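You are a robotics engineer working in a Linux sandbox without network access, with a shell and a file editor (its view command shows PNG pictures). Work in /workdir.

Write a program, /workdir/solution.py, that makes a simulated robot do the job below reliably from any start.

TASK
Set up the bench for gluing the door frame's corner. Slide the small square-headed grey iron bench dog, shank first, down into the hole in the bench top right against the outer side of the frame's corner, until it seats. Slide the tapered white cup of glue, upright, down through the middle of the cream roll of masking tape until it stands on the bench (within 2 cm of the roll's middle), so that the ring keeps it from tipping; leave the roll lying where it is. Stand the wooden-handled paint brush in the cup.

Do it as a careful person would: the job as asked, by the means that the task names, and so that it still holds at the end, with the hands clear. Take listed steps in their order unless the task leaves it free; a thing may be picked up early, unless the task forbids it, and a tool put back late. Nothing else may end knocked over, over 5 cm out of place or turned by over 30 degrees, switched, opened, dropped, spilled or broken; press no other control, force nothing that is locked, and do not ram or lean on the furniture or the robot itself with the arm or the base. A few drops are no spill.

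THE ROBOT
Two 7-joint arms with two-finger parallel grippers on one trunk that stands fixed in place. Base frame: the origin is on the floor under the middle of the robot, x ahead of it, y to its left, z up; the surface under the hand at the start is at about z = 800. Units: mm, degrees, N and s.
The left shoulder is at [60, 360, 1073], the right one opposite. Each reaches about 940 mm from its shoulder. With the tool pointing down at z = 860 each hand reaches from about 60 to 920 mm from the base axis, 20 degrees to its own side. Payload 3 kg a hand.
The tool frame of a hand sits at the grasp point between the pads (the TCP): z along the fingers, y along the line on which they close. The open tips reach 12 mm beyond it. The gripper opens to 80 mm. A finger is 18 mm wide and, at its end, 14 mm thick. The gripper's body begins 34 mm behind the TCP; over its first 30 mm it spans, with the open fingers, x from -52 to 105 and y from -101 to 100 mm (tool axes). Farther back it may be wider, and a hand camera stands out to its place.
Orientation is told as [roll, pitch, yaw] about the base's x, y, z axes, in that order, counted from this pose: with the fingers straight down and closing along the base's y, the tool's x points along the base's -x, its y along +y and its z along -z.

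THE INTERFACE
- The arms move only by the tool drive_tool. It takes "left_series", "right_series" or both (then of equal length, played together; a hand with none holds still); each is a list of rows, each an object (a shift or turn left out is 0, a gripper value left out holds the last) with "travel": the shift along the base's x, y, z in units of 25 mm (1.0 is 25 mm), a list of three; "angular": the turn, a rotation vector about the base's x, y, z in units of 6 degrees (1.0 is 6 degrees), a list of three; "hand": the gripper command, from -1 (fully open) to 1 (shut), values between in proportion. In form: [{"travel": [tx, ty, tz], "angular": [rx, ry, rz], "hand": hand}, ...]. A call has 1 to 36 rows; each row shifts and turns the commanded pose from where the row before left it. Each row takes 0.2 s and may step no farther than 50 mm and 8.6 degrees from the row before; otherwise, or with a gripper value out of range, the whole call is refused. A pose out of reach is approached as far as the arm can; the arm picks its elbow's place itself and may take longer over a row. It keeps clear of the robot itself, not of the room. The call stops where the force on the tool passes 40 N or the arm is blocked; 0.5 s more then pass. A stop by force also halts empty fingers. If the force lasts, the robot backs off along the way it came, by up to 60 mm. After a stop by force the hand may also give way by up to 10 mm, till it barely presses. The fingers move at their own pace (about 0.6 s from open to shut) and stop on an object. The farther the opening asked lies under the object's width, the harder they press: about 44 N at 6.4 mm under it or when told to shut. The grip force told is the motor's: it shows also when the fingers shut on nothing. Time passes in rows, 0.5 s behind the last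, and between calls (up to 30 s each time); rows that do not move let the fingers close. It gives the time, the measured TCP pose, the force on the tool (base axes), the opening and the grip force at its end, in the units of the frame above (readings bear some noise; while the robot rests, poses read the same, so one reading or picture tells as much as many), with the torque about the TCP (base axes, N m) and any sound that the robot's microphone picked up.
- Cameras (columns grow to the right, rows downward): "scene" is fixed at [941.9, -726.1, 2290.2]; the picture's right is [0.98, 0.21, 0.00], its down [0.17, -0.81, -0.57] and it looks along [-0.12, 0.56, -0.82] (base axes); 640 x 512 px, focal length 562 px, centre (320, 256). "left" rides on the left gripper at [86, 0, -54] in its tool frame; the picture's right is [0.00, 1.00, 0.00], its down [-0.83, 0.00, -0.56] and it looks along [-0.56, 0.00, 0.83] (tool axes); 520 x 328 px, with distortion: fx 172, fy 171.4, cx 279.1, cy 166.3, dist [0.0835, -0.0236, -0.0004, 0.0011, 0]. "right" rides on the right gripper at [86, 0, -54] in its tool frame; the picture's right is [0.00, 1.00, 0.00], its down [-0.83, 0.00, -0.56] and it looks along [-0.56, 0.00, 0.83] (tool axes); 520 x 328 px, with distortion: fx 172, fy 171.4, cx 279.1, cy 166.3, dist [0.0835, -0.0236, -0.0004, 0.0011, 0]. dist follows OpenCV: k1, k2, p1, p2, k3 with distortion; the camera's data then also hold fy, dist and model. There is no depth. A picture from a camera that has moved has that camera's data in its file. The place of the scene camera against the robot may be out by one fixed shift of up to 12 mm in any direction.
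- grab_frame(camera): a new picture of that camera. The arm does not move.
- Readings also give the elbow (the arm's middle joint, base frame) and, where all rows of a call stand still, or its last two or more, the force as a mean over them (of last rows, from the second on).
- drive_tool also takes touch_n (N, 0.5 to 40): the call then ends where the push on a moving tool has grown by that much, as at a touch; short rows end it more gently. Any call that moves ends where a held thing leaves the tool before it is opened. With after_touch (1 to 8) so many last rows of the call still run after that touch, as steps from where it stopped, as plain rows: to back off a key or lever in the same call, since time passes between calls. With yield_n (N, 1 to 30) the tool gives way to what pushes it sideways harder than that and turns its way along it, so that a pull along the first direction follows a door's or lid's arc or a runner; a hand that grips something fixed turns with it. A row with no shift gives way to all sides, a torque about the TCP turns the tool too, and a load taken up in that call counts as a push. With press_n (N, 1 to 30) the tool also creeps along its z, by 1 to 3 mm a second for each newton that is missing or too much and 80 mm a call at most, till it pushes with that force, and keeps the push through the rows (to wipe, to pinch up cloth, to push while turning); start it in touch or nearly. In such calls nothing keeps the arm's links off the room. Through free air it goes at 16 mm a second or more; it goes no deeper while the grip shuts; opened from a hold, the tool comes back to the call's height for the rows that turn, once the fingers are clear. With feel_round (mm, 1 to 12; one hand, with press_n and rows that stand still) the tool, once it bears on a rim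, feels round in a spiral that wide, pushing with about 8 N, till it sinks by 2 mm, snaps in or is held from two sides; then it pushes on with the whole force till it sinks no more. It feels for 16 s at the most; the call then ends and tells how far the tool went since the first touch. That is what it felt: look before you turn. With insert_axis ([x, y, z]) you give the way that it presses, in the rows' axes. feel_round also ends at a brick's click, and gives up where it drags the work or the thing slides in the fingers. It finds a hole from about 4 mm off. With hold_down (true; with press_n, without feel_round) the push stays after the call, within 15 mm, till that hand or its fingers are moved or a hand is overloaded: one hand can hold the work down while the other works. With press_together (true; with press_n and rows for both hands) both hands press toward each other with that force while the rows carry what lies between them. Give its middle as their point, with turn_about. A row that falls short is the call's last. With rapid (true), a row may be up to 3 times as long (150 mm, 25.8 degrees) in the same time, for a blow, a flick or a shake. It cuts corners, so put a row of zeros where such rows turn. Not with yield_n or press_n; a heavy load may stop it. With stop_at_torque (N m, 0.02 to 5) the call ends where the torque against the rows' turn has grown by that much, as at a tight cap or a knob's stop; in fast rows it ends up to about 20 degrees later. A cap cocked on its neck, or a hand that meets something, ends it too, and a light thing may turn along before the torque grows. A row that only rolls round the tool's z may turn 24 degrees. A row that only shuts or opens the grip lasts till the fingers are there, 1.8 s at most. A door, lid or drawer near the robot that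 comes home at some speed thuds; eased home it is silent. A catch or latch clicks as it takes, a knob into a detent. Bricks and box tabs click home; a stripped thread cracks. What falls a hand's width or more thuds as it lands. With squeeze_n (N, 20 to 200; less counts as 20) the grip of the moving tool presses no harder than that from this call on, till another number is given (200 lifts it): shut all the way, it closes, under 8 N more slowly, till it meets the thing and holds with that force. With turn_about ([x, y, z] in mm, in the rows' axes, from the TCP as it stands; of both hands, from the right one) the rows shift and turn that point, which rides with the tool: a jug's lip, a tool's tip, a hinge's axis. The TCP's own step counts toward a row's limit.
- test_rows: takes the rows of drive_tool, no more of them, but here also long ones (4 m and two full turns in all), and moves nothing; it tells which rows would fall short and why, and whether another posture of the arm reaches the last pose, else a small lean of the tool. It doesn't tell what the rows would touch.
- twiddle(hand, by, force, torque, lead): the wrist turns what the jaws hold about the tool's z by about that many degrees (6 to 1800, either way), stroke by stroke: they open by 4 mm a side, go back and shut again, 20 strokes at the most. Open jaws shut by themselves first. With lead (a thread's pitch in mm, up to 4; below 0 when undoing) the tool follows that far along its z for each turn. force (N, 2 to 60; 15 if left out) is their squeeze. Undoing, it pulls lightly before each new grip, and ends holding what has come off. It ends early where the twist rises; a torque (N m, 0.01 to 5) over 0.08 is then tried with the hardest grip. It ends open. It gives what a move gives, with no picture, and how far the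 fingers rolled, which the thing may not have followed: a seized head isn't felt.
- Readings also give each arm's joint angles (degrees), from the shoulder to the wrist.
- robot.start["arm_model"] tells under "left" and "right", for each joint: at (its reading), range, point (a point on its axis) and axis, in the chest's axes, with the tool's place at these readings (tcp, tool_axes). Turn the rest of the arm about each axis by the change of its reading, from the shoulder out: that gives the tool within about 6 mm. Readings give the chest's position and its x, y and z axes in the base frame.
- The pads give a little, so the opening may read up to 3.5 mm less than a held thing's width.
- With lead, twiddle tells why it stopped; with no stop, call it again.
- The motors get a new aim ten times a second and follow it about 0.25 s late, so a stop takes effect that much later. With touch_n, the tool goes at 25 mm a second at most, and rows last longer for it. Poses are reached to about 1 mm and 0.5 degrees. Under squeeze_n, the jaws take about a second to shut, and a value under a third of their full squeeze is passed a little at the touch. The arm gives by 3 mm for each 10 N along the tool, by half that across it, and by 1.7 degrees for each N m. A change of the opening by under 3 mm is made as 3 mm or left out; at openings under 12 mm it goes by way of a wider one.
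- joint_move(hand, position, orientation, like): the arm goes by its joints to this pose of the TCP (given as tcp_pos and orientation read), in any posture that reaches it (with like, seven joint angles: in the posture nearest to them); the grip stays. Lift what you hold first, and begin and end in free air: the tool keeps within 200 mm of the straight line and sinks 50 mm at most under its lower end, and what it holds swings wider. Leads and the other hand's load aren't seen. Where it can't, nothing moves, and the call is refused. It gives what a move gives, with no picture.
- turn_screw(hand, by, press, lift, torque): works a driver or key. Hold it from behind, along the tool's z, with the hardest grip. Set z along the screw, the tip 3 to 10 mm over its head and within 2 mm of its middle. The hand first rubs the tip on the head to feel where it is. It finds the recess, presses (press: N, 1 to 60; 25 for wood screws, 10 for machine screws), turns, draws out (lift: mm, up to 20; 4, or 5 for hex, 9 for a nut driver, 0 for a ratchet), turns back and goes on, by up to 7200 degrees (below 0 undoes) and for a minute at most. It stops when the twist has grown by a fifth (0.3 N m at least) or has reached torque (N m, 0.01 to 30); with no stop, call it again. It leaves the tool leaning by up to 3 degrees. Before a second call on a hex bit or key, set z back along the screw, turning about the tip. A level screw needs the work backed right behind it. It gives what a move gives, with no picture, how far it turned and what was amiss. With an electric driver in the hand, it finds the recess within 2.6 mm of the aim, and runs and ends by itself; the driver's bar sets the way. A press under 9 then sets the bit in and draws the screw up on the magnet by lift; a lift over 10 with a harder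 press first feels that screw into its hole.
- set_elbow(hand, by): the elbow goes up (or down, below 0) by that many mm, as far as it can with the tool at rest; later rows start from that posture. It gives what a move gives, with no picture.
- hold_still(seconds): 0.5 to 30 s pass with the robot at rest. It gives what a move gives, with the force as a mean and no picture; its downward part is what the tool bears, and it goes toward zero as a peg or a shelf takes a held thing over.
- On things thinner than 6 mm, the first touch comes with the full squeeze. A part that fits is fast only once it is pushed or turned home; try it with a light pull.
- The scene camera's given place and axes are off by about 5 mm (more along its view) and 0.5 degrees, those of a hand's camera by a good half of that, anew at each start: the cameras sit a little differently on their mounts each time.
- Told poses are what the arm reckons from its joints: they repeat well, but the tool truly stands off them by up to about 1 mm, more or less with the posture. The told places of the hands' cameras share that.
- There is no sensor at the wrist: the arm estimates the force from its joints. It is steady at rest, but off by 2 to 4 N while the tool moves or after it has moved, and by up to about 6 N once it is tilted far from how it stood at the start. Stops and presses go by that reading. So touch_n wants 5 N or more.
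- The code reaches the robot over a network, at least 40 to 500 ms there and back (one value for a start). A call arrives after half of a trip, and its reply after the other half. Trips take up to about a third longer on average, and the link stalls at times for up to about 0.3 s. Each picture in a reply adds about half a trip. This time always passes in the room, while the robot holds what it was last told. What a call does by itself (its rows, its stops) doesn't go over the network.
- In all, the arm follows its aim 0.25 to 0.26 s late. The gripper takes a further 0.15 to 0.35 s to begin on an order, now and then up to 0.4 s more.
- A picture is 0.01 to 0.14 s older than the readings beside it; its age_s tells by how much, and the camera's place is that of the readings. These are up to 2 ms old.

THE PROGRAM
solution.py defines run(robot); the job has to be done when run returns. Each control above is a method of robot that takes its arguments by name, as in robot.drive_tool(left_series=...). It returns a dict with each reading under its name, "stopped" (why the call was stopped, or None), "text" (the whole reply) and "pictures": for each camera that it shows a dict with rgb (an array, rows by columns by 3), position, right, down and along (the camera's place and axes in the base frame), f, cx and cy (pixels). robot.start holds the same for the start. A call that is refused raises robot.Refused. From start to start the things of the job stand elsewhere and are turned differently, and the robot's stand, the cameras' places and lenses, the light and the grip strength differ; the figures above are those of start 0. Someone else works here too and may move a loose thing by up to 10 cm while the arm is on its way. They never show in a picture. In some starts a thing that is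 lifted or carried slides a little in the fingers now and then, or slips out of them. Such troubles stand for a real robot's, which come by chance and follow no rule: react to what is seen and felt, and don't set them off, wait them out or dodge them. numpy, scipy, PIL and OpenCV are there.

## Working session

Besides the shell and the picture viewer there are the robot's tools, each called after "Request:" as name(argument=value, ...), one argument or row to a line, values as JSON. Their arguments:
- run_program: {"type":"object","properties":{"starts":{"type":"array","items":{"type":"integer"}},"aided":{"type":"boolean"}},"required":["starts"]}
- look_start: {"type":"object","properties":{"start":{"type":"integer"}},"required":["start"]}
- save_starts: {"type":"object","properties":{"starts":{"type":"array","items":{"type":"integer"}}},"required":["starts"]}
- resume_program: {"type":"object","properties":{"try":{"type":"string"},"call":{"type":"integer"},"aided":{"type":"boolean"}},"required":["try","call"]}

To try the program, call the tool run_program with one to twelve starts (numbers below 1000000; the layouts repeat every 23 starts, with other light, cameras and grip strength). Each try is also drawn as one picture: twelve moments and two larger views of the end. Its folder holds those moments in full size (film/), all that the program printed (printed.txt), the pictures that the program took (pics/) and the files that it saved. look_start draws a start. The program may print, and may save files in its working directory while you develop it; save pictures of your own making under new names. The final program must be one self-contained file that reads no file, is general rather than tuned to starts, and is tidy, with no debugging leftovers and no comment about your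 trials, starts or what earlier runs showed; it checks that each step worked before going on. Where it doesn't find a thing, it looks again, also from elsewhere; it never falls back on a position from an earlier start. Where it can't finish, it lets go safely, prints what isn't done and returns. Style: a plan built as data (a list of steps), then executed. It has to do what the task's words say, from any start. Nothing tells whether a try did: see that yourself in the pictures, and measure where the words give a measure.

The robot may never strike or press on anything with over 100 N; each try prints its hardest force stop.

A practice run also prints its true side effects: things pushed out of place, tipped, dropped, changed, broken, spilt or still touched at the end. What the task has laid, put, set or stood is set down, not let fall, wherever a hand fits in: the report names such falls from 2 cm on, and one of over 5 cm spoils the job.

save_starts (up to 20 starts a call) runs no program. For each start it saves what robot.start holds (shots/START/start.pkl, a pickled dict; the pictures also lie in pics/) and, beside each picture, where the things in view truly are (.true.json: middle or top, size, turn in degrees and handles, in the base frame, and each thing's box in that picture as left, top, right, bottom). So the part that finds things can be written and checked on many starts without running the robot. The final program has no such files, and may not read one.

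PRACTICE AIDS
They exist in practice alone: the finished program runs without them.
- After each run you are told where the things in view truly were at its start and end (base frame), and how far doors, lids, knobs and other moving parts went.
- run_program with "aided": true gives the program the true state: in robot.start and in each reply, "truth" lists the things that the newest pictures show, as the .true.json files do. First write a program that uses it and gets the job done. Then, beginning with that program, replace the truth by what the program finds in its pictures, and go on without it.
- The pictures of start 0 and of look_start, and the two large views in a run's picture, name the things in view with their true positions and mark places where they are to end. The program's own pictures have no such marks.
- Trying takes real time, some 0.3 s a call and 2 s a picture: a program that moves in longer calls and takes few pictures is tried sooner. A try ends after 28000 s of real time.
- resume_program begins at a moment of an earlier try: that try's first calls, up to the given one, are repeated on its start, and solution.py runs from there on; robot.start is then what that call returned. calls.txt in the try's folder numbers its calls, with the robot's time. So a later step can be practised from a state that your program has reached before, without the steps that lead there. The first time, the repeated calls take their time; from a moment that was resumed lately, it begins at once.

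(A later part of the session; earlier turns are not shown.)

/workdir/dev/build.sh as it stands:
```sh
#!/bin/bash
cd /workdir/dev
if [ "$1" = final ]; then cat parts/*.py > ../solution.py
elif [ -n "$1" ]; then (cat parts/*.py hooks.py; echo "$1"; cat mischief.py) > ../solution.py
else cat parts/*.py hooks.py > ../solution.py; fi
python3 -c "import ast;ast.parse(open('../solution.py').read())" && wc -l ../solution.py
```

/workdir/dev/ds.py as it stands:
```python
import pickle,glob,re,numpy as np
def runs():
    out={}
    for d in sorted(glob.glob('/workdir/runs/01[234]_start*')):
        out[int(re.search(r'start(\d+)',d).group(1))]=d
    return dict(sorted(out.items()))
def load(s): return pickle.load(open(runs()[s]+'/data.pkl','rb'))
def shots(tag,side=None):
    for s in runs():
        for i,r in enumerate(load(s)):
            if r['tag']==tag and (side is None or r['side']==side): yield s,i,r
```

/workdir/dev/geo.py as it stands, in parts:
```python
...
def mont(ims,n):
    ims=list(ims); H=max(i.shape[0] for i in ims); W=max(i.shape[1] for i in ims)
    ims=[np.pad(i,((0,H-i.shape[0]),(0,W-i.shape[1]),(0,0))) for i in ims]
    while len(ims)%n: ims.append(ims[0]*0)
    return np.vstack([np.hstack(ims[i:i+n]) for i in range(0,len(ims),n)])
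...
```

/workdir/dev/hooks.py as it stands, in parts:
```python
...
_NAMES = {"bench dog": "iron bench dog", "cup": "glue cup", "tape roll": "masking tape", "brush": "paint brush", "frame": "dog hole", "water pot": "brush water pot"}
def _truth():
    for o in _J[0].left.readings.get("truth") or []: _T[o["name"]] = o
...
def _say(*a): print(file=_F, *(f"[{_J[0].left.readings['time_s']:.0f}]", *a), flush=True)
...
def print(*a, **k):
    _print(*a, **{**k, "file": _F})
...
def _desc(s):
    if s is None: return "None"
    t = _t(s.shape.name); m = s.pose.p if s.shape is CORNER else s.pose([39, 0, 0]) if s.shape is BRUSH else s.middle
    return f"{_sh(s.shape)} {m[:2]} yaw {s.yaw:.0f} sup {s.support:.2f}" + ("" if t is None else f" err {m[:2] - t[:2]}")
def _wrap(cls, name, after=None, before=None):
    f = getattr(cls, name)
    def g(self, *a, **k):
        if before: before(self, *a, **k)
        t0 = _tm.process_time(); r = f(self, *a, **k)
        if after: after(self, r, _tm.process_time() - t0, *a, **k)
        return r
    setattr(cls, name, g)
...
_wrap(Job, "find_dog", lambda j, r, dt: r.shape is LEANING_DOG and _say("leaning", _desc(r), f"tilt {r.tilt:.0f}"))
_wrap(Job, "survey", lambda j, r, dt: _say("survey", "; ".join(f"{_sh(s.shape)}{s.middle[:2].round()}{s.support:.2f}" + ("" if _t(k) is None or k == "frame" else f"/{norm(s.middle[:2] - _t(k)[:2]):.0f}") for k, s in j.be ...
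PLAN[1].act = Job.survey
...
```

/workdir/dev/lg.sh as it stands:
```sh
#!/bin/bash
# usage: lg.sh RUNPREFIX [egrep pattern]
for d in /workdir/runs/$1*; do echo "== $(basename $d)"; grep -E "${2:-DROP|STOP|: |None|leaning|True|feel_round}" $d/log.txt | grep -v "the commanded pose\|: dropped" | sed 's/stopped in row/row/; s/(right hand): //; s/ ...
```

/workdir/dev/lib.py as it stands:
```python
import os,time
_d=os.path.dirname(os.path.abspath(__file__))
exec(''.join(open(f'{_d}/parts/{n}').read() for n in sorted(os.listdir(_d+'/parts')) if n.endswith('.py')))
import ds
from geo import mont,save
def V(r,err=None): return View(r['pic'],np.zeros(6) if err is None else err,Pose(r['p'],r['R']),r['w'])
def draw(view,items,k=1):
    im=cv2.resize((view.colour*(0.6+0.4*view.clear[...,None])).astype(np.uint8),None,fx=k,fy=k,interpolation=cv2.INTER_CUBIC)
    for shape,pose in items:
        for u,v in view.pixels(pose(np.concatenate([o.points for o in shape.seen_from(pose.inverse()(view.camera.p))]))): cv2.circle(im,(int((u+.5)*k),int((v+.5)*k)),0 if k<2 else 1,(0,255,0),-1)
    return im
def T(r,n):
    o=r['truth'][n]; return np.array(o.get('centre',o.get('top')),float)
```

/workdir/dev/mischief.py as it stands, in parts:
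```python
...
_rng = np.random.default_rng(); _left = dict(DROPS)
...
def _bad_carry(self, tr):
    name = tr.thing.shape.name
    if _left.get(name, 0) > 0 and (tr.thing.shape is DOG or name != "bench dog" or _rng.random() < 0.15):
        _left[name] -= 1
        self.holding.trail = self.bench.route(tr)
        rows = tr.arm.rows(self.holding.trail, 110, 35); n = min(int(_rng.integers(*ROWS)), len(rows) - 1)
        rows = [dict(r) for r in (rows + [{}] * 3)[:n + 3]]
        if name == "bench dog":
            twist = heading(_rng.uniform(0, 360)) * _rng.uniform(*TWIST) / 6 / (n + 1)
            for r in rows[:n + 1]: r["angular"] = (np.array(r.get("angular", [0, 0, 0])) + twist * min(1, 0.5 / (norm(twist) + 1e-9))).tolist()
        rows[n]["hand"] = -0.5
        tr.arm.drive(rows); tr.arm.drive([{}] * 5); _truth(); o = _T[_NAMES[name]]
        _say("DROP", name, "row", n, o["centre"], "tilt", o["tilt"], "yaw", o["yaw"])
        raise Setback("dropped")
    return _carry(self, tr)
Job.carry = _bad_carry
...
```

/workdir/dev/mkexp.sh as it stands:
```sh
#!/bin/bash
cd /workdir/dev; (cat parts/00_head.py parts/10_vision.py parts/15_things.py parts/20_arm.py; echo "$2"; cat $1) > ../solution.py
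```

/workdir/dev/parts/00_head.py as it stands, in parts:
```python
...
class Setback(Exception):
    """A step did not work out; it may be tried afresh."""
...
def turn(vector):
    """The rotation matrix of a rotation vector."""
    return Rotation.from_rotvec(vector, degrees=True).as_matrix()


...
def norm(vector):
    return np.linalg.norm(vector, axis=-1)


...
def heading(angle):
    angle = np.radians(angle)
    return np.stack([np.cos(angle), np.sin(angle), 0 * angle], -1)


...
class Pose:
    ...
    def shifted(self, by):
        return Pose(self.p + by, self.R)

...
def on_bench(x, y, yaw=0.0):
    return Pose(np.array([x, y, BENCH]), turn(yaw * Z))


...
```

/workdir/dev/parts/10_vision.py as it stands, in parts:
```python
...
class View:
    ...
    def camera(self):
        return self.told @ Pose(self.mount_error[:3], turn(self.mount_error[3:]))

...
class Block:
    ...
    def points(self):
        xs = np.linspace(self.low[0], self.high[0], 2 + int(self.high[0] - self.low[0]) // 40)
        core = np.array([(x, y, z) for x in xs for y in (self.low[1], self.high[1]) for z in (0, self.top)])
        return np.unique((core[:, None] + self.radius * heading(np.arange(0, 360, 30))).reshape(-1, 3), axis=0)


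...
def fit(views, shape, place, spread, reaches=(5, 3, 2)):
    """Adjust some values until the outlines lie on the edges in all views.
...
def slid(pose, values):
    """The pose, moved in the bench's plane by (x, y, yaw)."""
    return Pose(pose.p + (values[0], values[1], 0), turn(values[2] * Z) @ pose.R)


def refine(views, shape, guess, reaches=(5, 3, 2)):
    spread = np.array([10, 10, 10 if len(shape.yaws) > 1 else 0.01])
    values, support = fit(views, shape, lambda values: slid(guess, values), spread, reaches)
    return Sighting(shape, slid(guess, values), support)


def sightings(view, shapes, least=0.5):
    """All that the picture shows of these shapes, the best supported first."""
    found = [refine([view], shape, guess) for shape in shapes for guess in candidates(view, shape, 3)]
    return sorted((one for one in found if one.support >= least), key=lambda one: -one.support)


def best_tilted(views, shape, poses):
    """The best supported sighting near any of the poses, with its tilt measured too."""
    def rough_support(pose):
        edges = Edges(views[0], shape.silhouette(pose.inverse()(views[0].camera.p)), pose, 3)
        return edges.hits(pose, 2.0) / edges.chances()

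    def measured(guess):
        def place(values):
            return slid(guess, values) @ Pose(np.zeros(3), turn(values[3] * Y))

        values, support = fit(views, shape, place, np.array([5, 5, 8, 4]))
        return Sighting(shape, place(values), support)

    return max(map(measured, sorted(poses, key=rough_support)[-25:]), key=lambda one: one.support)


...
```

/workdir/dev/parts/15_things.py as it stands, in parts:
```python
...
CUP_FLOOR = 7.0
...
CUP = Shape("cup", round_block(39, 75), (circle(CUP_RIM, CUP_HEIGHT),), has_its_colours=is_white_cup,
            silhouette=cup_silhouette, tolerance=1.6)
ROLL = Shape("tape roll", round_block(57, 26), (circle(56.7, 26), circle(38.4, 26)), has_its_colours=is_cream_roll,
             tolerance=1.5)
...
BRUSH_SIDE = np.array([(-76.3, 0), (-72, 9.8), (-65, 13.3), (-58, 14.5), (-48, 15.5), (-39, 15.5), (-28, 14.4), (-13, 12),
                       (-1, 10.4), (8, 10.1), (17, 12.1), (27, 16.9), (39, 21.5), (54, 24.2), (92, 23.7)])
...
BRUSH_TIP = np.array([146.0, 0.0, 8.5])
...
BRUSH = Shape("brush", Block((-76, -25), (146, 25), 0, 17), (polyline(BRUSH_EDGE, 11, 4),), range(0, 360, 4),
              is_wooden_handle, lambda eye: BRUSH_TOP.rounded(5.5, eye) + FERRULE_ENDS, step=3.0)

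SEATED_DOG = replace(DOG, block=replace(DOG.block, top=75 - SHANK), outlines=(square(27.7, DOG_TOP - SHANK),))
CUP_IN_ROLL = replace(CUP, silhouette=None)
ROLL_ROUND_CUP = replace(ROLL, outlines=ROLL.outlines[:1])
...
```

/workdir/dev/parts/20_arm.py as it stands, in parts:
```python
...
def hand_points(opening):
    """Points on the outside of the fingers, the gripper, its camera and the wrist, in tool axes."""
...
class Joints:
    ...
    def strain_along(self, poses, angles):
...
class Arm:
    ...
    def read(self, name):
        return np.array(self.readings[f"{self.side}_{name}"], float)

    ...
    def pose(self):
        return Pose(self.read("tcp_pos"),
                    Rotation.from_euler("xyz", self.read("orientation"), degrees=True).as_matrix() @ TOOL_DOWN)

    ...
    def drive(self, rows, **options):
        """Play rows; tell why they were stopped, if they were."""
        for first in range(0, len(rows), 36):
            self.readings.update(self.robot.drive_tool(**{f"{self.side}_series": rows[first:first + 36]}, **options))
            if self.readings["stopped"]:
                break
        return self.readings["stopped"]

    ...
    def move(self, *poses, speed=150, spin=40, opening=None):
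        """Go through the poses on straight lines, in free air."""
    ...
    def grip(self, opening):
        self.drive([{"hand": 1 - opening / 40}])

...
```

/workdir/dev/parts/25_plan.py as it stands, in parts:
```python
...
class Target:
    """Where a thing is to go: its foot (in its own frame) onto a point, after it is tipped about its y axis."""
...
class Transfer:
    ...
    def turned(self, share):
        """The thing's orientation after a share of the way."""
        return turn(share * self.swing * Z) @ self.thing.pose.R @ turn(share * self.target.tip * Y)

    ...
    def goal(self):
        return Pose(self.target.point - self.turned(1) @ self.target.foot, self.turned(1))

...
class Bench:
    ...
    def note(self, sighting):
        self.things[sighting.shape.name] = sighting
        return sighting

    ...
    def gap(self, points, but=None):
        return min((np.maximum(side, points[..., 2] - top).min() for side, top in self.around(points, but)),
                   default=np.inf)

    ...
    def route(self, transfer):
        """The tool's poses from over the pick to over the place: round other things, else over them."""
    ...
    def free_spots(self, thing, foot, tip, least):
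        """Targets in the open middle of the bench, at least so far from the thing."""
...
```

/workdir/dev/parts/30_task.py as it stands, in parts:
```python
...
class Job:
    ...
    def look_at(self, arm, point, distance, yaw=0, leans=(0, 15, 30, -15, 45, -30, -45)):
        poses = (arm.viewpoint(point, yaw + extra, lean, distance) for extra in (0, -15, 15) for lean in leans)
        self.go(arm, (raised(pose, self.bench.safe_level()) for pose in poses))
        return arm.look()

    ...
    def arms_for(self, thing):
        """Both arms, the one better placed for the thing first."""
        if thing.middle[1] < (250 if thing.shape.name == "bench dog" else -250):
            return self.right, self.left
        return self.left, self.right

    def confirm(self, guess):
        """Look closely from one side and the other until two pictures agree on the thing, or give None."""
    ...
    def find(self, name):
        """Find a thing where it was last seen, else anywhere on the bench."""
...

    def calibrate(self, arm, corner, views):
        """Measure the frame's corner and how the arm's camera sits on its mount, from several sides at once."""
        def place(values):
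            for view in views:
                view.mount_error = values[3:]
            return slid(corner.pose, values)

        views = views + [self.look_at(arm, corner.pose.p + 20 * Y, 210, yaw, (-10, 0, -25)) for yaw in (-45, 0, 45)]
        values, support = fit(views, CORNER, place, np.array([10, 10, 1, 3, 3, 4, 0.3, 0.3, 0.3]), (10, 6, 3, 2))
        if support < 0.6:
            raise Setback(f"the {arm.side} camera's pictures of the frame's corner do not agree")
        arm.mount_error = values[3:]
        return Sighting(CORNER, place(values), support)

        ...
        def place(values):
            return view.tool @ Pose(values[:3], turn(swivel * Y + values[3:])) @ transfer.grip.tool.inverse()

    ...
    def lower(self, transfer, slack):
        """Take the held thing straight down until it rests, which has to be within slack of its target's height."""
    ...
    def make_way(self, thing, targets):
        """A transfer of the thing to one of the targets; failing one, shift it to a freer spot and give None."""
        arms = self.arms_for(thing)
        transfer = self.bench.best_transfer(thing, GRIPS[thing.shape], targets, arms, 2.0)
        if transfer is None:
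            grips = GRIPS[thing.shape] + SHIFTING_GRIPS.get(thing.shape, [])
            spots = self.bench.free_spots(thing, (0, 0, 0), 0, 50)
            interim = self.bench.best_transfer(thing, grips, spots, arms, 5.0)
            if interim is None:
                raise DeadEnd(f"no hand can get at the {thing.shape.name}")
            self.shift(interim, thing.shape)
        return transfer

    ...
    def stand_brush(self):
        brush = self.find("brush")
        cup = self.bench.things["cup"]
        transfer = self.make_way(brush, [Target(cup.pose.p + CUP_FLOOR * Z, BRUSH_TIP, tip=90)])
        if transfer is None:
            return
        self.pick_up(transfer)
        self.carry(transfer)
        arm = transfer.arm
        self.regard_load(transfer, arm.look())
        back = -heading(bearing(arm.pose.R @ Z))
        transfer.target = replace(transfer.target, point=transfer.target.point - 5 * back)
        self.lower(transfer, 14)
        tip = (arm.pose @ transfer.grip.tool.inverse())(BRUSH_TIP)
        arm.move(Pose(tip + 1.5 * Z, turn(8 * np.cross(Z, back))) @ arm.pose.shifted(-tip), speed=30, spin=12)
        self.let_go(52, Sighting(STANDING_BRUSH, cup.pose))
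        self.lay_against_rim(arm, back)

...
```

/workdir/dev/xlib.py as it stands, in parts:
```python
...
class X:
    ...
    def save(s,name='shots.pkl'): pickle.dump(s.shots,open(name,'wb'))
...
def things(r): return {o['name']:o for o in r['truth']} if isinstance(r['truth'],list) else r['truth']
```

```bash
cd /workdir/dev; sed -i 's/lambda eye: BRUSH_TOP.rounded(5.5, eye) + FERRULE_ENDS, step=3.0)/lambda eye: BRUSH_TOP.rounded(5.5, eye) + FERRULE_ENDS, step=3.0, tolerance=1.3)/' parts/15_things.py; cat > t22.py <<'EOF'
from lib import *
import pickle,glob,collections
np.set_printoptions(precision=2,suppress=True,linewidth=200)
R=collections.defaultdict(list); ims=[]
for d in sorted(glob.glob('../runs/01[67]_*')+glob.glob('../runs/02[236]_*')):
    D=pickle.load(open(d+'/data.pkl','rb'))
    for i,a in enumerate(D):
        v=V(a,a['err']) if ('stand_cup' in a['tag'] or 'cup_stands' in a['tag']) else None
        if a['tag'].endswith('stand_cup'):
            p=on_bench(*T(a,'masking tape')[:2]); s=refine([v],ROLL,p); R['held'].append((s.support,norm(s.pose.p-p.p)))
            R['held-moved'].append((max(refine([v],ROLL,p.shifted(70*heading(k))).support for k in (0,90,180,270)),0))
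            ss=sightings(v,[ROLL],0.2); R['search'].append((max([x.support for x in ss if norm(x.pose.p-p.p)<5]+[0]),max([x.support for x in ss if norm(x.pose.p-p.p)>=5]+[0])))
            if len(ims)<3 and s.support<0.62: ims.append(draw(v,[(ROLL,s.pose)]))
        if 'cup_stands' in a['tag'] and i+1<len(D) and 'cup_stands' in D[i+1]['tag']:
            vs=[v,V(D[i+1],D[i+1]['err'])]; p=on_bench(*T(a,'masking tape')[:2]); c=refine(vs,CUP_IN_ROLL,p,(12,8,5,3)); r=refine(vs,ROLL_ROUND_CUP,c.pose,(8,5,3))
            R['stands'].append((c.support,r.support,norm(c.pose.p[:2]-T(a,'glue cup')[:2]),norm(r.pose.p-p.p)))
for k,a in R.items(): print(k,len(a),np.percentile(a,[0,10,50,100],axis=0).T.tolist().__repr__()[:0],np.percentile(a,[0,10,50,100],axis=0).T)
save('a.png',mont(ims,3))
EOF
python3 t22.py
```

```text
held 18  [[0.61 0.62 0.64 0.73]
 [0.19 0.32 0.8  1.76]]
held-moved 18  [[0.05 0.05 0.07 0.14]
 [0.   0.   0.   0.  ]]
search 18  [[0.5  0.62 0.64 0.73]
 [0.   0.   0.   0.22]]
stands 36  [[0.76 0.89 0.92 0.96]
 [0.64 0.66 0.68 0.73]
 [0.45 0.62 1.79 2.84]
 [0.24 0.42 0.55 1.88]]
```

View /workdir/dev/a.png

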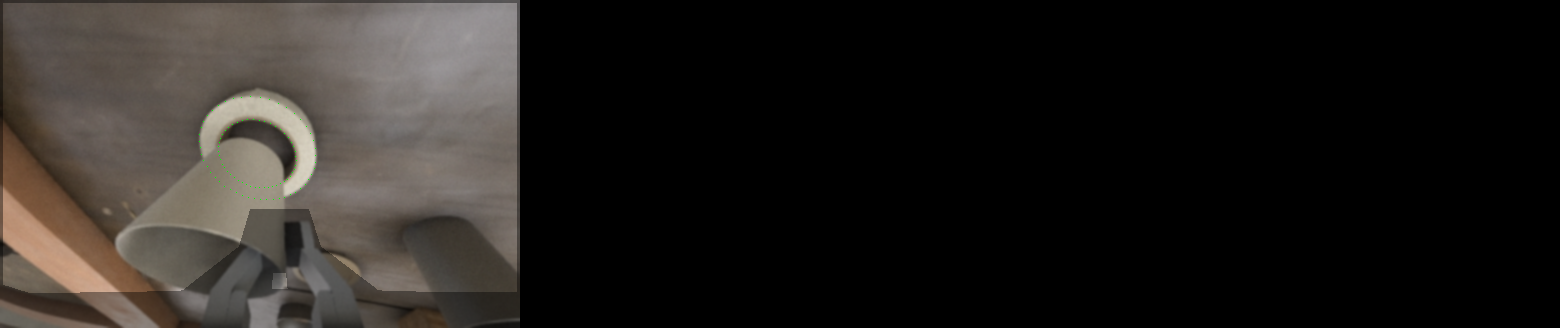

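```bash
cd /workdir/dev; cat > t23.py <<'EOF'
from lib import *
import pickle,glob,collections
np.set_printoptions(precision=2,suppress=True,linewidth=200)
R=collections.defaultdict(list); ims=[]
for d in sorted(glob.glob('../runs/01[67]_*')+glob.glob('../runs/02[236]_*')):
    D=pickle.load(open(d+'/data.pkl','rb'))
    for i,a in enumerate(D):
        if a['tag'].endswith('/stand_brush'):
            v=V(a,a['err']); p=on_bench(*T(a,'glue cup')[:2]); q=Pose(*a['things']['cup'][1:])
            for k,sh in (('sil',CUP),('rim',CUP_IN_ROLL),('roll',ROLL_ROUND_CUP)):
                s=refine([v],sh,q,(8,5,3)); m=[refine([v],sh,p.shifted(r*heading(k)),(8,5,3)) for k in range(0,360,45) for r in (40,70)]
                R[k].append((s.support,norm(s.pose.p-p.p),norm(q.p-p.p),max([x.support for x in m if norm(x.pose.p-p.p)>20 ]+[0])))
            if len(ims)<3: ims.append(draw(v,[(CUP,p)])); print(v.camera.p[2])
for k,a in R.items(): print(k,len(a),np.percentile(a,[0,10,50,100],axis=0).T)
save('a.png',mont(ims,3))
EOF
python3 t23.py
```

```text
978.6947568183328
1148.7575236958041
981.7413912809068
sil 18 [[0.   0.   0.   0.21]
 [0.44 1.17 2.11 5.24]
 [0.44 0.94 1.93 2.88]
 [0.   0.   0.   0.18]]
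rim 18 [[0.   0.   0.   0.21]
 [0.44 1.17 2.11 5.24]
 [0.44 0.94 1.93 2.88]
 [0.   0.   0.   0.24]]
roll 18 [[0.   0.   0.   0.17]
 [0.44 1.17 2.11 4.57]
 [0.44 0.94 1.93 2.88]
 [0.   0.   0.   0.17]]
```

View /workdir/dev/a.png

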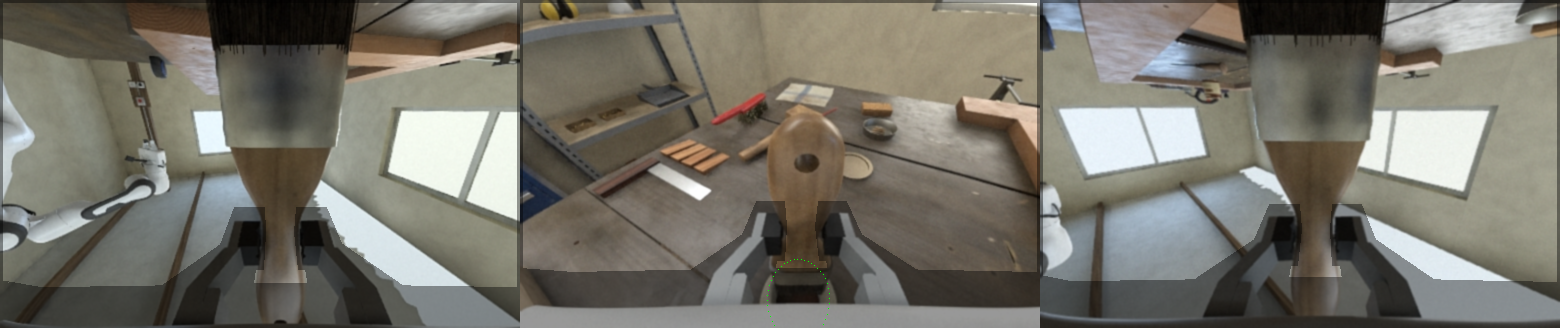

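```bash
cd /workdir/dev; python3 - <<'EOF'
p='parts/30_task.py'; s=open(p).read()
s=s.replace('''        self.lower(transfer, 14)
''','''        self.lower(transfer, 14)
        if arm.pose.p[2] < transfer.place.p[2] - CUP_FLOOR + 2:
            raise Setback("the brush went down beside the cup")
''')
s=s.replace('''    def calibrate(self, arm, corner, views):''','''    def find_brush(self):
        """Find the brush. If it does not lie flat where it was, one of its ends may have come to rest on something."""
        last = self.bench.things["brush"]
        if brush := self.confirm(last):
            return brush
        with suppress(OutOfReach):
            views = [self.look_at(self.arms_for(last)[0], last.middle + shift * Y, 280) for shift in (-55, 55)]
            poses = [pose @ propped_up(tilt).shifted((along, across, 0)) for view in views
                     for pose in candidates(view, BRUSH, 2) for tilt in range(-24, 25, 6)
                     for along in range(-16, 17, 4) for across in range(-12, 13, 4)]
            if poses and (brush := best_tilted(views, BRUSH, poses)).support > 0.6:
                return self.bench.note(brush)
        return self.find("brush")

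    def calibrate(self, arm, corner, views):''')
s=s.replace('''        brush = self.find("brush")
''','''        brush = self.find_brush()
''').replace("BRUSH_TIP, tip=90)])","BRUSH_TIP, tip=90 - brush.tilt)])")
s=s.replace("spots = self.bench.free_spots(thing, (0, 0, 0), 0, 50)","spots = self.bench.free_spots(thing, (0, 0, 0), -thing.tilt, 50)")
open(p,'w').write(s)
p='parts/15_things.py'; s=open(p).read()
s=s.replace('''SEATED_DOG = replace''','''
def propped_up(tilt):
    """The brush's pose, from lying flat, when one of its ends is raised and the other stays on the bench."""
    low_end = (BRUSH_TIP[0] if tilt > 0 else BRUSH_SIDE[0, 0]) * X
    return Pose(low_end - turn(tilt * Y) @ low_end, turn(tilt * Y))


SEATED_DOG = replace''')
open(p,'w').write(s)
p='parts/10_vision.py'; s=open(p).read()
s=s.replace('''            return slid(guess, values) @ Pose(np.zeros(3), turn(values[3] * Y))

        values, support = fit(views, shape, place, np.array([5, 5, 8, 4]))''','''            return slid(guess, values) @ Pose(values[4] * Z, turn(values[3] * Y))

        values, support = fit(views, shape, place, np.array([5, 5, 8, 4, 2]))''')
s=s.replace("with its tilt measured too","with its tilt and height measured too")
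open(p,'w').write(s)
p='mischief.py'; s=open(p).read()
s=s.replace('''        _left[name] -= 1
''','''        _left[name] -= 1
        if "ONTO" in globals():
            roll = self.bench.things["tape roll"].pose.p; arm = tr.arm; tr.target = Target(roll, (0, 0, 0), tip=-tr.thing.tilt); best = None
            for k in range(60):
                tr.swing = _rng.uniform(-90, 90); end = (130 * X, -62 * X)[int(_rng.random() < 0.3)]; out = (tr.turned(1) @ -end); out /= norm(out)
                tr.target = Target(roll + (turn(_rng.uniform(-60, 60) * Z) @ out) * 62 + 0 * Z, end, tip=-tr.thing.tilt)
                g = self.bench.gap(tr.goal(BRUSH.block.points() * (1, 1, 0)) + 50 * Z, "brush")
                if g > 2 and self.bench.gap(tr.place.shifted(35 * Z)(hand_points(50)), "brush") > 5 and arm.joints.strain_along(self.bench.route(tr) + [tr.place], tr.angles) < 1.5: break
            self.holding.trail = self.bench.route(tr); arm.move(*self.holding.trail, tr.place.shifted(32 * Z), speed=110, spin=35)
            arm.grip(50); arm.drive([{}] * 5); _truth(); o = _T[_NAMES[name]]; _say("DROP", name, k, o["centre"], "tilt", o["tilt"], "yaw", o["yaw"])
            raise Setback("dropped")
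''')
open(p,'w').write(s)
p='hooks.py'; s=open(p).read()
s=s.replace('_wrap(Job, "survey"','_wrap(Job, "find_brush", lambda j, r, dt: abs(r.tilt) > 0.01 and _say("leaning", _desc(r), f"tilt {r.tilt:.1f} z {r.pose([39, 0, 8.5])[2]:.1f}"))\n_wrap(Job, "survey"')
open(p,'w').write(s)
EOF
awk '$2>247 && $2<250' ../runs/022_start0/calls.txt; ./build.sh 'DROPS={"brush":6}; ONTO=1; RESUME=("022_start0",27,4)'
```

```text
131 248.4 s hold_still
132 248.8 s grab_frame
1566 ../solution.py
```

Request:
resume_program(
  try="022_start0",
  call=132,
  aided=true,
)

```text
start 0: the program ran to its end; ended at 707 s after 262 calls; force stops 0; side effects: none; picture: runs/027_start0/film.png
truly, at the start (base frame, mm): iron bench dog middle [454.0, -259.0, 837.0], turned 21.0 degrees; dog hole top [598.0, -80.0, 760.0], turned -90.0 degrees; glue cup middle [455.0, -90.0, 838.0], turned 171.0 degrees; bench end top [1080.0, 550.0, 800.0], turned -90.0 degrees; paint brush middle [452.0, 206.0, 808.0], turned 173.0 degrees; masking tape middle [777.0, 303.0, 812.0], turned -90.0 degrees; tape measure middle [537.0, -440.0, 833.0], turned -90.0 degrees
truly, at the end (base frame, mm): iron bench dog middle [599.0, -80.0, 797.0], turned 0.0 degrees; dog hole top [598.0, -80.0, 760.0], turned -90.0 degrees; glue cup middle [778.0, 303.0, 838.0], turned 179.0 degrees; bench end top [1080.0, 550.0, 800.0], turned -90.0 degrees; paint brush middle [784.0, 334.0, 908.0], turned -102.0 degrees; packing block middle [450.0, 700.0, 820.0], turned -90.0 degrees; packing block middle [300.0, 700.0, 820.0], turned -90.0 degrees; tape measure middle [537.0, -440.0, 833.0], turned -90.0 degrees
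```

```bash
cd /workdir/dev; ./lg.sh 027 'DROP|STOP|: |confirm|leaning|brush_stands True|cup_stands False|rest False|picked|lowered' | uniq -f1 | head -70
```

```text
== 027_start0
[261] confirm BRUSH [452.1 205.6] yaw 173 sup 0.93 err [ 0.1 -0.4] #1
[280] picked w 23.0 f 44 sup 0.94 held err [ 0.8 -0.2  0.6] tilt 0 #3
[291] DROP brush 0 [693.0, 167.0, 817.0] tilt 7 yaw -112.0
[315] confirm None #7
[323] leaning BRUSH [694.2 166. ] yaw -114 sup 0.85 err [ 1.2 -1. ] tilt 4.1 z 816.0
[344] picked w 23.0 f 44 sup 0.71 held err [ 1.1 -0.2 -1. ] tilt 7 #11
[354] DROP brush 6 [668.0, 411.0, 818.0] tilt 6 yaw -46.0
[381] confirm None #15
[390] leaning BRUSH [669.3 409.9] yaw -47 sup 0.78 err [ 1.3 -1.1] tilt -6.1 z 818.1
[412] picked w 22.8 f 44 sup 0.84 held err [ 0.5 -0.3  0.2] tilt 6 #19
[421] DROP brush 9 [624.0, 300.0, 818.0] tilt 8 yaw -8.0
[455] confirm None #25
[464] leaning BRUSH [625.2 299.3] yaw -8 sup 0.82 err [ 1.2 -0.7] tilt -5.9 z 817.2
[489] picked w 23.0 f 44 sup 0.94 held err [ 0.8 -1.  -0.9] tilt 9 #29
[496] DROP brush 0 [693.0, 172.0, 818.0] tilt 8 yaw 53.0
[522] confirm BRUSH [696.8 171.2] yaw 50 sup 0.64 err [ 3.8 -0.8] #33
[543] picked w 22.8 f 44 sup 0.72 held err [ 1.7  0.2 -9.9] tilt 8 #35
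[544] STOP [670.8 126.8 842.8] row 4 the held thing left the tool; the comman
[571] confirm BRUSH [699.3 169.4] yaw 49 sup 0.65 err [ 4.3 -1.6] #39
[591] picked w 23.0 f 43 sup 0.68 held err [ 1.5  0.2 -9.4] tilt 7 #41
[599] DROP brush 0 [628.0, 258.0, 818.0] tilt 6 yaw 23.0
[628] confirm BRUSH [630.2 254.7] yaw 20 sup 0.61 err [ 2.2 -3.3] #45
[648] picked w 22.8 f 44 sup 0.70 held err [ 1.9 -1.3 -9.5] tilt 6 #47
[668] lowered dz -0.4 [ 0.1 -2.6 -0.3] held err [ 0.3 -3.5 -0.4] tilt 89
stand the brush in the cup: the left hand fell short of its goal
[699] brush_stands True #53
Done: the dog is seated, the cup stands in the roll and the brush in the cup.
```

```bash
cd /workdir; ls; ls dev dev/parts; cat dev/build.sh; wc -l dev/parts/*
```

```text
dev
pics
runs
shots
solution.py
start0
dev:
F.pkl
a.png
b.png
blue.py
build.sh
cams.py
col.py
collect.py
dims.py
dims2.py
dims3.py
dims4.py
dims5.py
ds.py
err.pkl
ev.pkl
ev.py
exp_rel.py
exp_rel2.py
geo.py
h0.png
hooks.py
kin.py
lg.sh
lib.py
live.py
m0.png
m1.png
m2.png
m3.png
mischief.py
mkexp.sh
parts
parts_v1
plantest.py
plantest2.py
show.py
summ.py
t1.py
t10.py
t11.py
t12.py
t13.py
t14.py
t15.py
t16.py
t17.py
t18.py
t19.py
t2.py
t20.py
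t21.py
t22.py
t23.py
t3.py
t4.py
t5.py
t6.py
t7.py
t8.py
t9.py
wire.py
xlib.py

dev/parts:
00_head.py
10_vision.py
15_things.py
20_arm.py
25_plan.py
30_task.py
#!/bin/bash
cd /workdir/dev
if [ "$1" = final ]; then cat parts/*.py > ../solution.py
elif [ -n "$1" ]; then (cat parts/*.py hooks.py; echo "$1"; cat mischief.py) > ../solution.py
else cat parts/*.py hooks.py > ../solution.py; fi
python3 -c "import ast;ast.parse(open('../solution.py').read())" && wc -l ../solution.py
   96 dev/parts/00_head.py
  314 dev/parts/10_vision.py
  198 dev/parts/15_things.py
  177 dev/parts/20_arm.py
  152 dev/parts/25_plan.py
  502 dev/parts/30_task.py
 1439 total
```

```bash
cd /workdir/dev/parts; cat 00_head.py 10_vision.py
```

```text
"""Set up the bench for gluing: seat the bench dog, stand the cup in the tape roll, stand the brush in the cup.

Lengths are in mm and angles in degrees, in the robot's base frame unless said otherwise.
"""
from collections import Counter
from contextlib import suppress
from dataclasses import dataclass, replace
from itertools import product
from typing import Callable

import cv2
import numpy as np
from scipy.optimize import least_squares
from scipy.spatial.transform import Rotation

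BENCH = 800.0
WORK_AREA = ((170.0, 1050.0), (-750.0, 750.0))
X, Y, Z = np.eye(3)


class Setback(Exception):
    """A step did not work out; it may be tried afresh."""


class OutOfReach(Setback):
    """No posture of the arm reaches a pose."""


class DeadEnd(Setback):
    """A thing is seen from nowhere or out of both hands' reach, so a further try is of no use."""


# ---------------------------------------------------------------- geometry

def turn(vector):
    """The rotation matrix of a rotation vector."""
    return Rotation.from_rotvec(vector, degrees=True).as_matrix()


def turn_between(first, second):
    """The rotation vector that takes one orientation to another."""
    return Rotation.from_matrix(second @ first.T).as_rotvec(degrees=True)


def norm(vector):
    return np.linalg.norm(vector, axis=-1)


def wrap(angle):
    return (angle + 180) % 360 - 180


def bearing(vector):
    return np.degrees(np.arctan2(vector[1], vector[0]))


def heading(angle):
    angle = np.radians(angle)
    return np.stack([np.cos(angle), np.sin(angle), 0 * angle], -1)


@dataclass
class Pose:
    p: np.ndarray
    R: np.ndarray

    def __matmul__(self, other):
        return Pose(self.p + self.R @ other.p, self.R @ other.R)

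    def __call__(self, points):
        return np.asarray(points, float) @ self.R.T + self.p

    def inverse(self):
        return Pose(-self.R.T @ self.p, self.R.T)

    def shifted(self, by):
        return Pose(self.p + by, self.R)

    def at_height(self, z):
        return self.shifted((z - self.p[2]) * Z)

    def toward(self, other, share):
        return Pose(self.p + share * (other.p - self.p), turn(share * turn_between(self.R, other.R)) @ self.R)


def on_bench(x, y, yaw=0.0):
    return Pose(np.array([x, y, BENCH]), turn(yaw * Z))


TOOL_DOWN = np.diag([-1.0, 1.0, -1.0])


def pointing(yaw, lean=0.0):
    """A tool orientation: fingers down, the camera facing along yaw; a positive lean raises the camera."""
    return turn(yaw * Z) @ turn(lean * Y) @ TOOL_DOWN


# ---------------------------------------------------------------- pictures

class View:
    """A picture of a hand's camera, with the fingers masked out."""

    def __init__(self, picture, mount_error, tool, opening):
        axes = np.array([picture["right"], picture["down"], picture["along"]]).T
        self.told = Pose(np.array(picture["position"], float), Rotation.from_matrix(axes).as_matrix())
        self.mount_error, self.tool = mount_error, tool
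        self.focal = np.array([picture["f"], picture["fy"]])
        self.centre = np.array([picture["cx"], picture["cy"]]) - 0.5
        self.distortion = picture["dist"]
        self.colour = cv2.GaussianBlur(picture["rgb"].astype(np.float32), (0, 0), 0.7)
        self.clear = np.zeros(self.colour.shape[:2], np.float32)
        self.clear[3:-3, 3:-3] = 1
        for part in gripper_hulls(opening):
            cv2.fillConvexPoly(self.clear, cv2.convexHull(self.pixels(tool(part)).astype(np.int32)), 0)

    @property
    def camera(self):
        return self.told @ Pose(self.mount_error[:3], turn(self.mount_error[3:]))

    def pixels(self, points):
        x, y, z = np.moveaxis(self.camera.inverse()(points), -1, 0)
        z = np.maximum(z, np.hypot(x, y) / 2 + 1e-6)
        x, y = x / z, y / z
        k1, k2, p1, p2, k3 = self.distortion
        r2 = x * x + y * y
        gain = 1 + r2 * (k1 + r2 * (k2 + r2 * k3))
        return np.stack([x * gain + 2 * p1 * x * y + p2 * (r2 + 2 * x * x),
                         y * gain + 2 * p2 * x * y + p1 * (r2 + 2 * y * y)], -1) * self.focal + self.centre

    def colours(self, points):
        return sample(self.colour, self.pixels(points)[None])[0] + 5

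    def from_above(self, z, step):
        """The picture laid onto a level plane: the plane's points, their colours and which are in the clear."""
        span = 1.6 * (self.camera.p[2] - BENCH)
        xs, ys = (np.arange(max(low, at - span), min(high, at + span), step)
                  for at, (low, high) in zip(self.camera.p, WORK_AREA))
        points = np.stack(np.meshgrid(xs, ys, [z], indexing="ij"), -1)[:, :, 0]
        pixels = self.pixels(points)
        return points, sample(self.colour, pixels), sample(self.clear, pixels) > 0.99


def sample(image, pixels):
    return cv2.remap(image, pixels.astype(np.float32), None, cv2.INTER_LINEAR)


def warmth(colours):
    return np.log(colours[..., 0] / colours[..., 2])


def lightness(colours):
    return np.log(colours.mean(-1))


def gripper_hulls(opening):
    """Convex bodies, in tool axes, that cover what the camera sees of the gripper."""
    def slab(x, near, far, z):
        return [(a, b, z) for a in (-x, x) for b in (near, far)]
    inner = opening / 2 - 2
    finger = [slab(12, inner, inner + 17, 14) + slab(12, inner, inner + 19, -8),
              slab(12, inner + 4, inner + 19, -8) + slab(17, inner + 6, inner + 44, -36)]
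    return [np.array(part) * (1, side, 1) for part in finger for side in (-1, 1)] + \
           [np.array(slab(26, y, y + 30, -30) + slab(26, y, y + 30, -56)) for y in range(-105, 100, 30)]


# ---------------------------------------------------------------- finding things by their outlines

@dataclass
class Outline:
    """Points along edges of a thing, in its own frame, and the edge's direction at each."""
    points: np.ndarray
    along: np.ndarray

    def __add__(self, other):
        return Outline(np.r_[self.points, other.points], np.r_[self.along, other.along])

    def rounded(self, radius, eye):
        """Where the edge appears from the eye if it is rounded off. The outline has to run counterclockwise."""
        sight = eye - self.points
        aside = np.cross(self.along, sight) * np.sign(sight[:, 2:])
        return Outline(self.points + radius * (aside / norm(aside)[:, None] - np.cross(self.along, Z)), self.along)


def polyline(corners, heights, spacing=2.5):
    corners = np.c_[corners, np.broadcast_to(heights, len(corners))]
    points, along = [], []
    for start, end in zip(corners, corners[1:]):
        count = max(round(norm(end - start) / spacing), 1)
        shares = (np.arange(count) + 0.5) / count
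        for share in shares[1:-1] if count > 5 else shares:
            points.append(start + share * (end - start))
            along.append((end - start) / norm(end - start))
    return Outline(np.array(points), np.array(along))


def rectangle(x0, x1, width, height):
    return polyline([(x0, -width / 2), (x1, -width / 2), (x1, width / 2), (x0, width / 2), (x0, -width / 2)], height)


def square(side, height):
    return rectangle(-side / 2, side / 2, side, height)


def box_edges(side, low, high):
    posts = [polyline([corner, corner], (low, high)) for corner in product((-side / 2, side / 2), repeat=2)]
    return sum(posts, square(side, low) + square(side, high))


def circle(radius, height, start=0, end=360):
    angles = np.arange(start, end, 7.5)
    return Outline(radius * heading(angles) + height * Z, heading(angles + 90))


@dataclass
class Block:
    """The room that a thing takes up, in its own frame: a rectangle grown by a radius, up to a height."""
    low: tuple
    high: tuple
    radius: float
    top: float

    def sideways(self, points):
        """How far the points are from it, seen from above; below 0 inside."""
        outside = np.maximum(self.low - points[..., :2], points[..., :2] - self.high)
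        return norm(np.maximum(outside, 0)) + np.minimum(outside.max(-1), 0) - self.radius

    def points(self):
        xs = np.linspace(self.low[0], self.high[0], 2 + int(self.high[0] - self.low[0]) // 40)
        core = np.array([(x, y, z) for x in xs for y in (self.low[1], self.high[1]) for z in (0, self.top)])
        return np.unique((core[:, None] + self.radius * heading(np.arange(0, 360, 30))).reshape(-1, 3), axis=0)


@dataclass(eq=False)
class Shape:
    """A thing as it rests on the bench. It is searched by its level outlines and measured by its silhouette."""
    name: str
    block: Block
    outlines: tuple = ()
    yaws: range = range(1)
    has_its_colours: Callable = None
    silhouette: Callable = None
    step: float = 2.0
    tolerance: float = 1.0

    def seen_from(self, eye):
        return [self.silhouette(eye)] if self.silhouette else self.outlines


@dataclass
class Sighting:
    shape: Shape
    pose: Pose
    support: float = 1.0

    @property
    def yaw(self):
        return bearing(self.pose.R @ X)

    @property
    def tilt(self):
        return np.degrees(np.arctan2(-self.pose.R[2, 0], self.pose.R[2, 2]))

    @property
    def middle(self):
        block = self.shape.block
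        return self.pose(np.r_[np.add(block.low, block.high), block.top] / 2)

    def apart(self, other):
        return norm(self.middle[:2] - other.middle[:2])


def edge_field(colours, clear):
    """Per point the direction of the edge there, by its double angle; near length 1 where the edge is distinct."""
    tone = cv2.GaussianBlur(np.log(colours + 15), (0, 0), 0.6)
    dx, dy = np.gradient(tone, axis=(0, 1))
    field = np.stack([(dx * dx - dy * dy).mean(-1), (2 * dx * dy).mean(-1)], -1)
    field = cv2.GaussianBlur(field, (0, 0), 0.6)
    return field / (norm(field) + 0.03 ** 2)[..., None] * cv2.erode(clear.astype(np.float32), None)[..., None]


def candidates(view, shape, count):
    """The poses on the bench at which the shape's outlines best match the picture's edges."""
    radius = int(max(norm(outline.points[:, :2]).max() for outline in shape.outlines) / shape.step) + 2
    fields = []
    for outline in shape.outlines:
        points, colours, clear = view.from_above(BENCH + outline.points[0, 2], shape.step)
        fields.append(np.pad(edge_field(colours, clear), ((radius, radius), (radius, radius), (0, 0))))
    rows, columns = clear.shape
    best, best_yaw = np.zeros((2, rows, columns), np.float32)
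    for yaw in shape.yaws:
        score = np.zeros((rows, columns), np.float32)
        for outline, field in zip(shape.outlines, fields):
            cells = np.rint(outline.points @ turn(yaw * Z).T / shape.step).astype(int) + radius
            double = 2 * np.radians(bearing(outline.along.T) + yaw + 90)
            kernel = np.zeros((2 * radius + 1, 2 * radius + 1, 2), np.float32)
            np.add.at(kernel, (cells[:, 0], cells[:, 1]), np.c_[np.cos(double), np.sin(double)])
            score += cv2.matchTemplate(field, kernel, cv2.TM_CCORR) / len(cells) / len(fields)
        best_yaw[score > best] = yaw
        best = np.maximum(best, score)
    peaks = np.argwhere((best == cv2.dilate(best, np.ones((9, 9)))) & (best > 0.2))
    poses = (on_bench(*points[i, j, :2], best_yaw[i, j]) for i, j in sorted(peaks, key=lambda at: -best[tuple(at)])[:60])
    return [pose for pose in poses if shape.has_its_colours(view, pose)][:count]


class Edges:
    """The edges that a view shows across the points of an outline, within some pixels' reach.

    seen tells which points are in the clear, good which of them have a distinct edge that runs the right way.
    """

    def __init__(self, view, outline, pose, reach):
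        pixels = view.pixels(pose(outline.points))
        along = view.pixels(pose(outline.points + outline.along)) - pixels
        along /= norm(along)[:, None] + 1e-9
        across = along[:, ::-1] * (1, -1)
        offsets = np.arange(-reach - 1, reach + 1.1, 0.5)
        line = pixels[:, None] + offsets[:, None] * across[:, None]
        left, middle, right = (sample(view.colour, line + side * along[:, None]) for side in (-1, 0, 1))
        profile = (left + middle + right) / 3
        slope = norm(profile[:, 2:] - profile[:, :-2])
        crest = (slope[:, 1:-1] >= slope[:, :-2]) & (slope[:, 1:-1] > slope[:, 2:])
        peak = 1 + np.argmax(crest * np.sqrt(slope[:, 1:-1]) * np.exp(-(offsets[2:-2] / reach) ** 2), 1)
        every = np.arange(len(peak))
        before, at, after = (slope[every, peak + k] for k in (-1, 0, 1))
        offset = offsets[peak + 1] + 0.25 * np.clip((before - after) / (before - 2 * at + after - 1e-6), -1, 1)
        distinct = (at > 2.0 + 0.025 * norm(profile[every, peak + 1])) & (at > norm(right - left)[every, peak + 1])
        self.seen = sample(view.clear, line).min(1) > 0.99
        self.good = good = self.seen & distinct & crest[every, peak - 1]
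        self.view, self.points, self.across = view, outline.points[good], across[good]
        self.found = pixels[good] + offset[good, None] * self.across

    def misses(self, pose):
        return np.sum((self.view.pixels(pose(self.points)) - self.found) * self.across, 1)

    def hits(self, pose, tolerance):
        slack = np.maximum(0.8, tolerance * self.view.focal[0] / norm(pose(self.points) - self.view.camera.p))
        return np.sum(np.abs(self.misses(pose)) < slack)

    def chances(self):
        return max(self.seen.sum(), 0.6 * len(self.seen))


def fit(views, shape, place, spread, reaches=(5, 3, 2)):
    """Adjust some values until the outlines lie on the edges in all views.

    place(values) gives the thing's pose; spread tells how far each value is likely to be from 0.
    Returns the values and the share of the outlines that an edge supports.
    """
    def residuals(values):
        pose = place(values)
        miss = np.concatenate([edges.misses(pose) for row in table for edges in row])
        return np.r_[miss / np.hypot(1, miss / (reach / 4)) ** 0.8, values / spread]

    values = np.zeros(len(spread))
    for reach in reaches:
        pose = place(values)
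        table = [[Edges(view, outline, pose, reach) for outline in shape.seen_from(pose.inverse()(view.camera.p))]
                 for view in views]
        values = least_squares(residuals, values, x_scale=spread, method="lm", ftol=1e-4).x
    pose = place(values)
    return values, np.mean([sum(edges.hits(pose, shape.tolerance) for edges in column)
                            / sum(edges.chances() for edges in column) for column in zip(*table)])


def slid(pose, values):
    """The pose, moved in the bench's plane by (x, y, yaw)."""
    return Pose(pose.p + (values[0], values[1], 0), turn(values[2] * Z) @ pose.R)


def refine(views, shape, guess, reaches=(5, 3, 2)):
    spread = np.array([10, 10, 10 if len(shape.yaws) > 1 else 0.01])
    values, support = fit(views, shape, lambda values: slid(guess, values), spread, reaches)
    return Sighting(shape, slid(guess, values), support)


def sightings(view, shapes, least=0.5):
    """All that the picture shows of these shapes, the best supported first."""
    found = [refine([view], shape, guess) for shape in shapes for guess in candidates(view, shape, 3)]
    return sorted((one for one in found if one.support >= least), key=lambda one: -one.support)


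def best_tilted(views, shape, poses):
    """The best supported sighting near any of the poses, with its tilt and height measured too."""
    def rough_support(pose):
        edges = Edges(views[0], shape.silhouette(pose.inverse()(views[0].camera.p)), pose, 3)
        return edges.hits(pose, 2.0) / edges.chances()

    def measured(guess):
        def place(values):
            return slid(guess, values) @ Pose(values[4] * Z, turn(values[3] * Y))

        values, support = fit(views, shape, place, np.array([5, 5, 8, 4, 2]))
        return Sighting(shape, place(values), support)

    return max(map(measured, sorted(poses, key=rough_support)[-25:]), key=lambda one: one.support)


def blue_thing(view):
    """The bluest thing that stands below the camera, as something to keep clear of; None if there is none."""
    points, colours, clear = view.from_above(BENCH + 50, 2.0)
    blueness = np.median(warmth(colours[clear] + 10)) - warmth(colours + 10)
    blue = clear & (blueness > 0.27) & (colours[..., 2] > 45) & (norm(points[..., :2] - view.camera.p[:2]) < 330)
    count, labels = cv2.connectedComponents(cv2.dilate(blue.astype(np.uint8), np.ones((15, 15))))
    blobs = [blue & (labels == label) for label in range(1, count)]
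    blobs = [blob for blob in blobs if np.sum(blueness[blob] > 0.5) > 40]
    if not blobs:
        return None
    middle, size, yaw = cv2.minAreaRect(points[max(blobs, key=np.sum)][:, :2].astype(np.float32))
    half = np.array(size) / 2
    return Sighting(Shape("tape measure", Block(-half, half, 0, 70)), on_bench(*middle, yaw))
```

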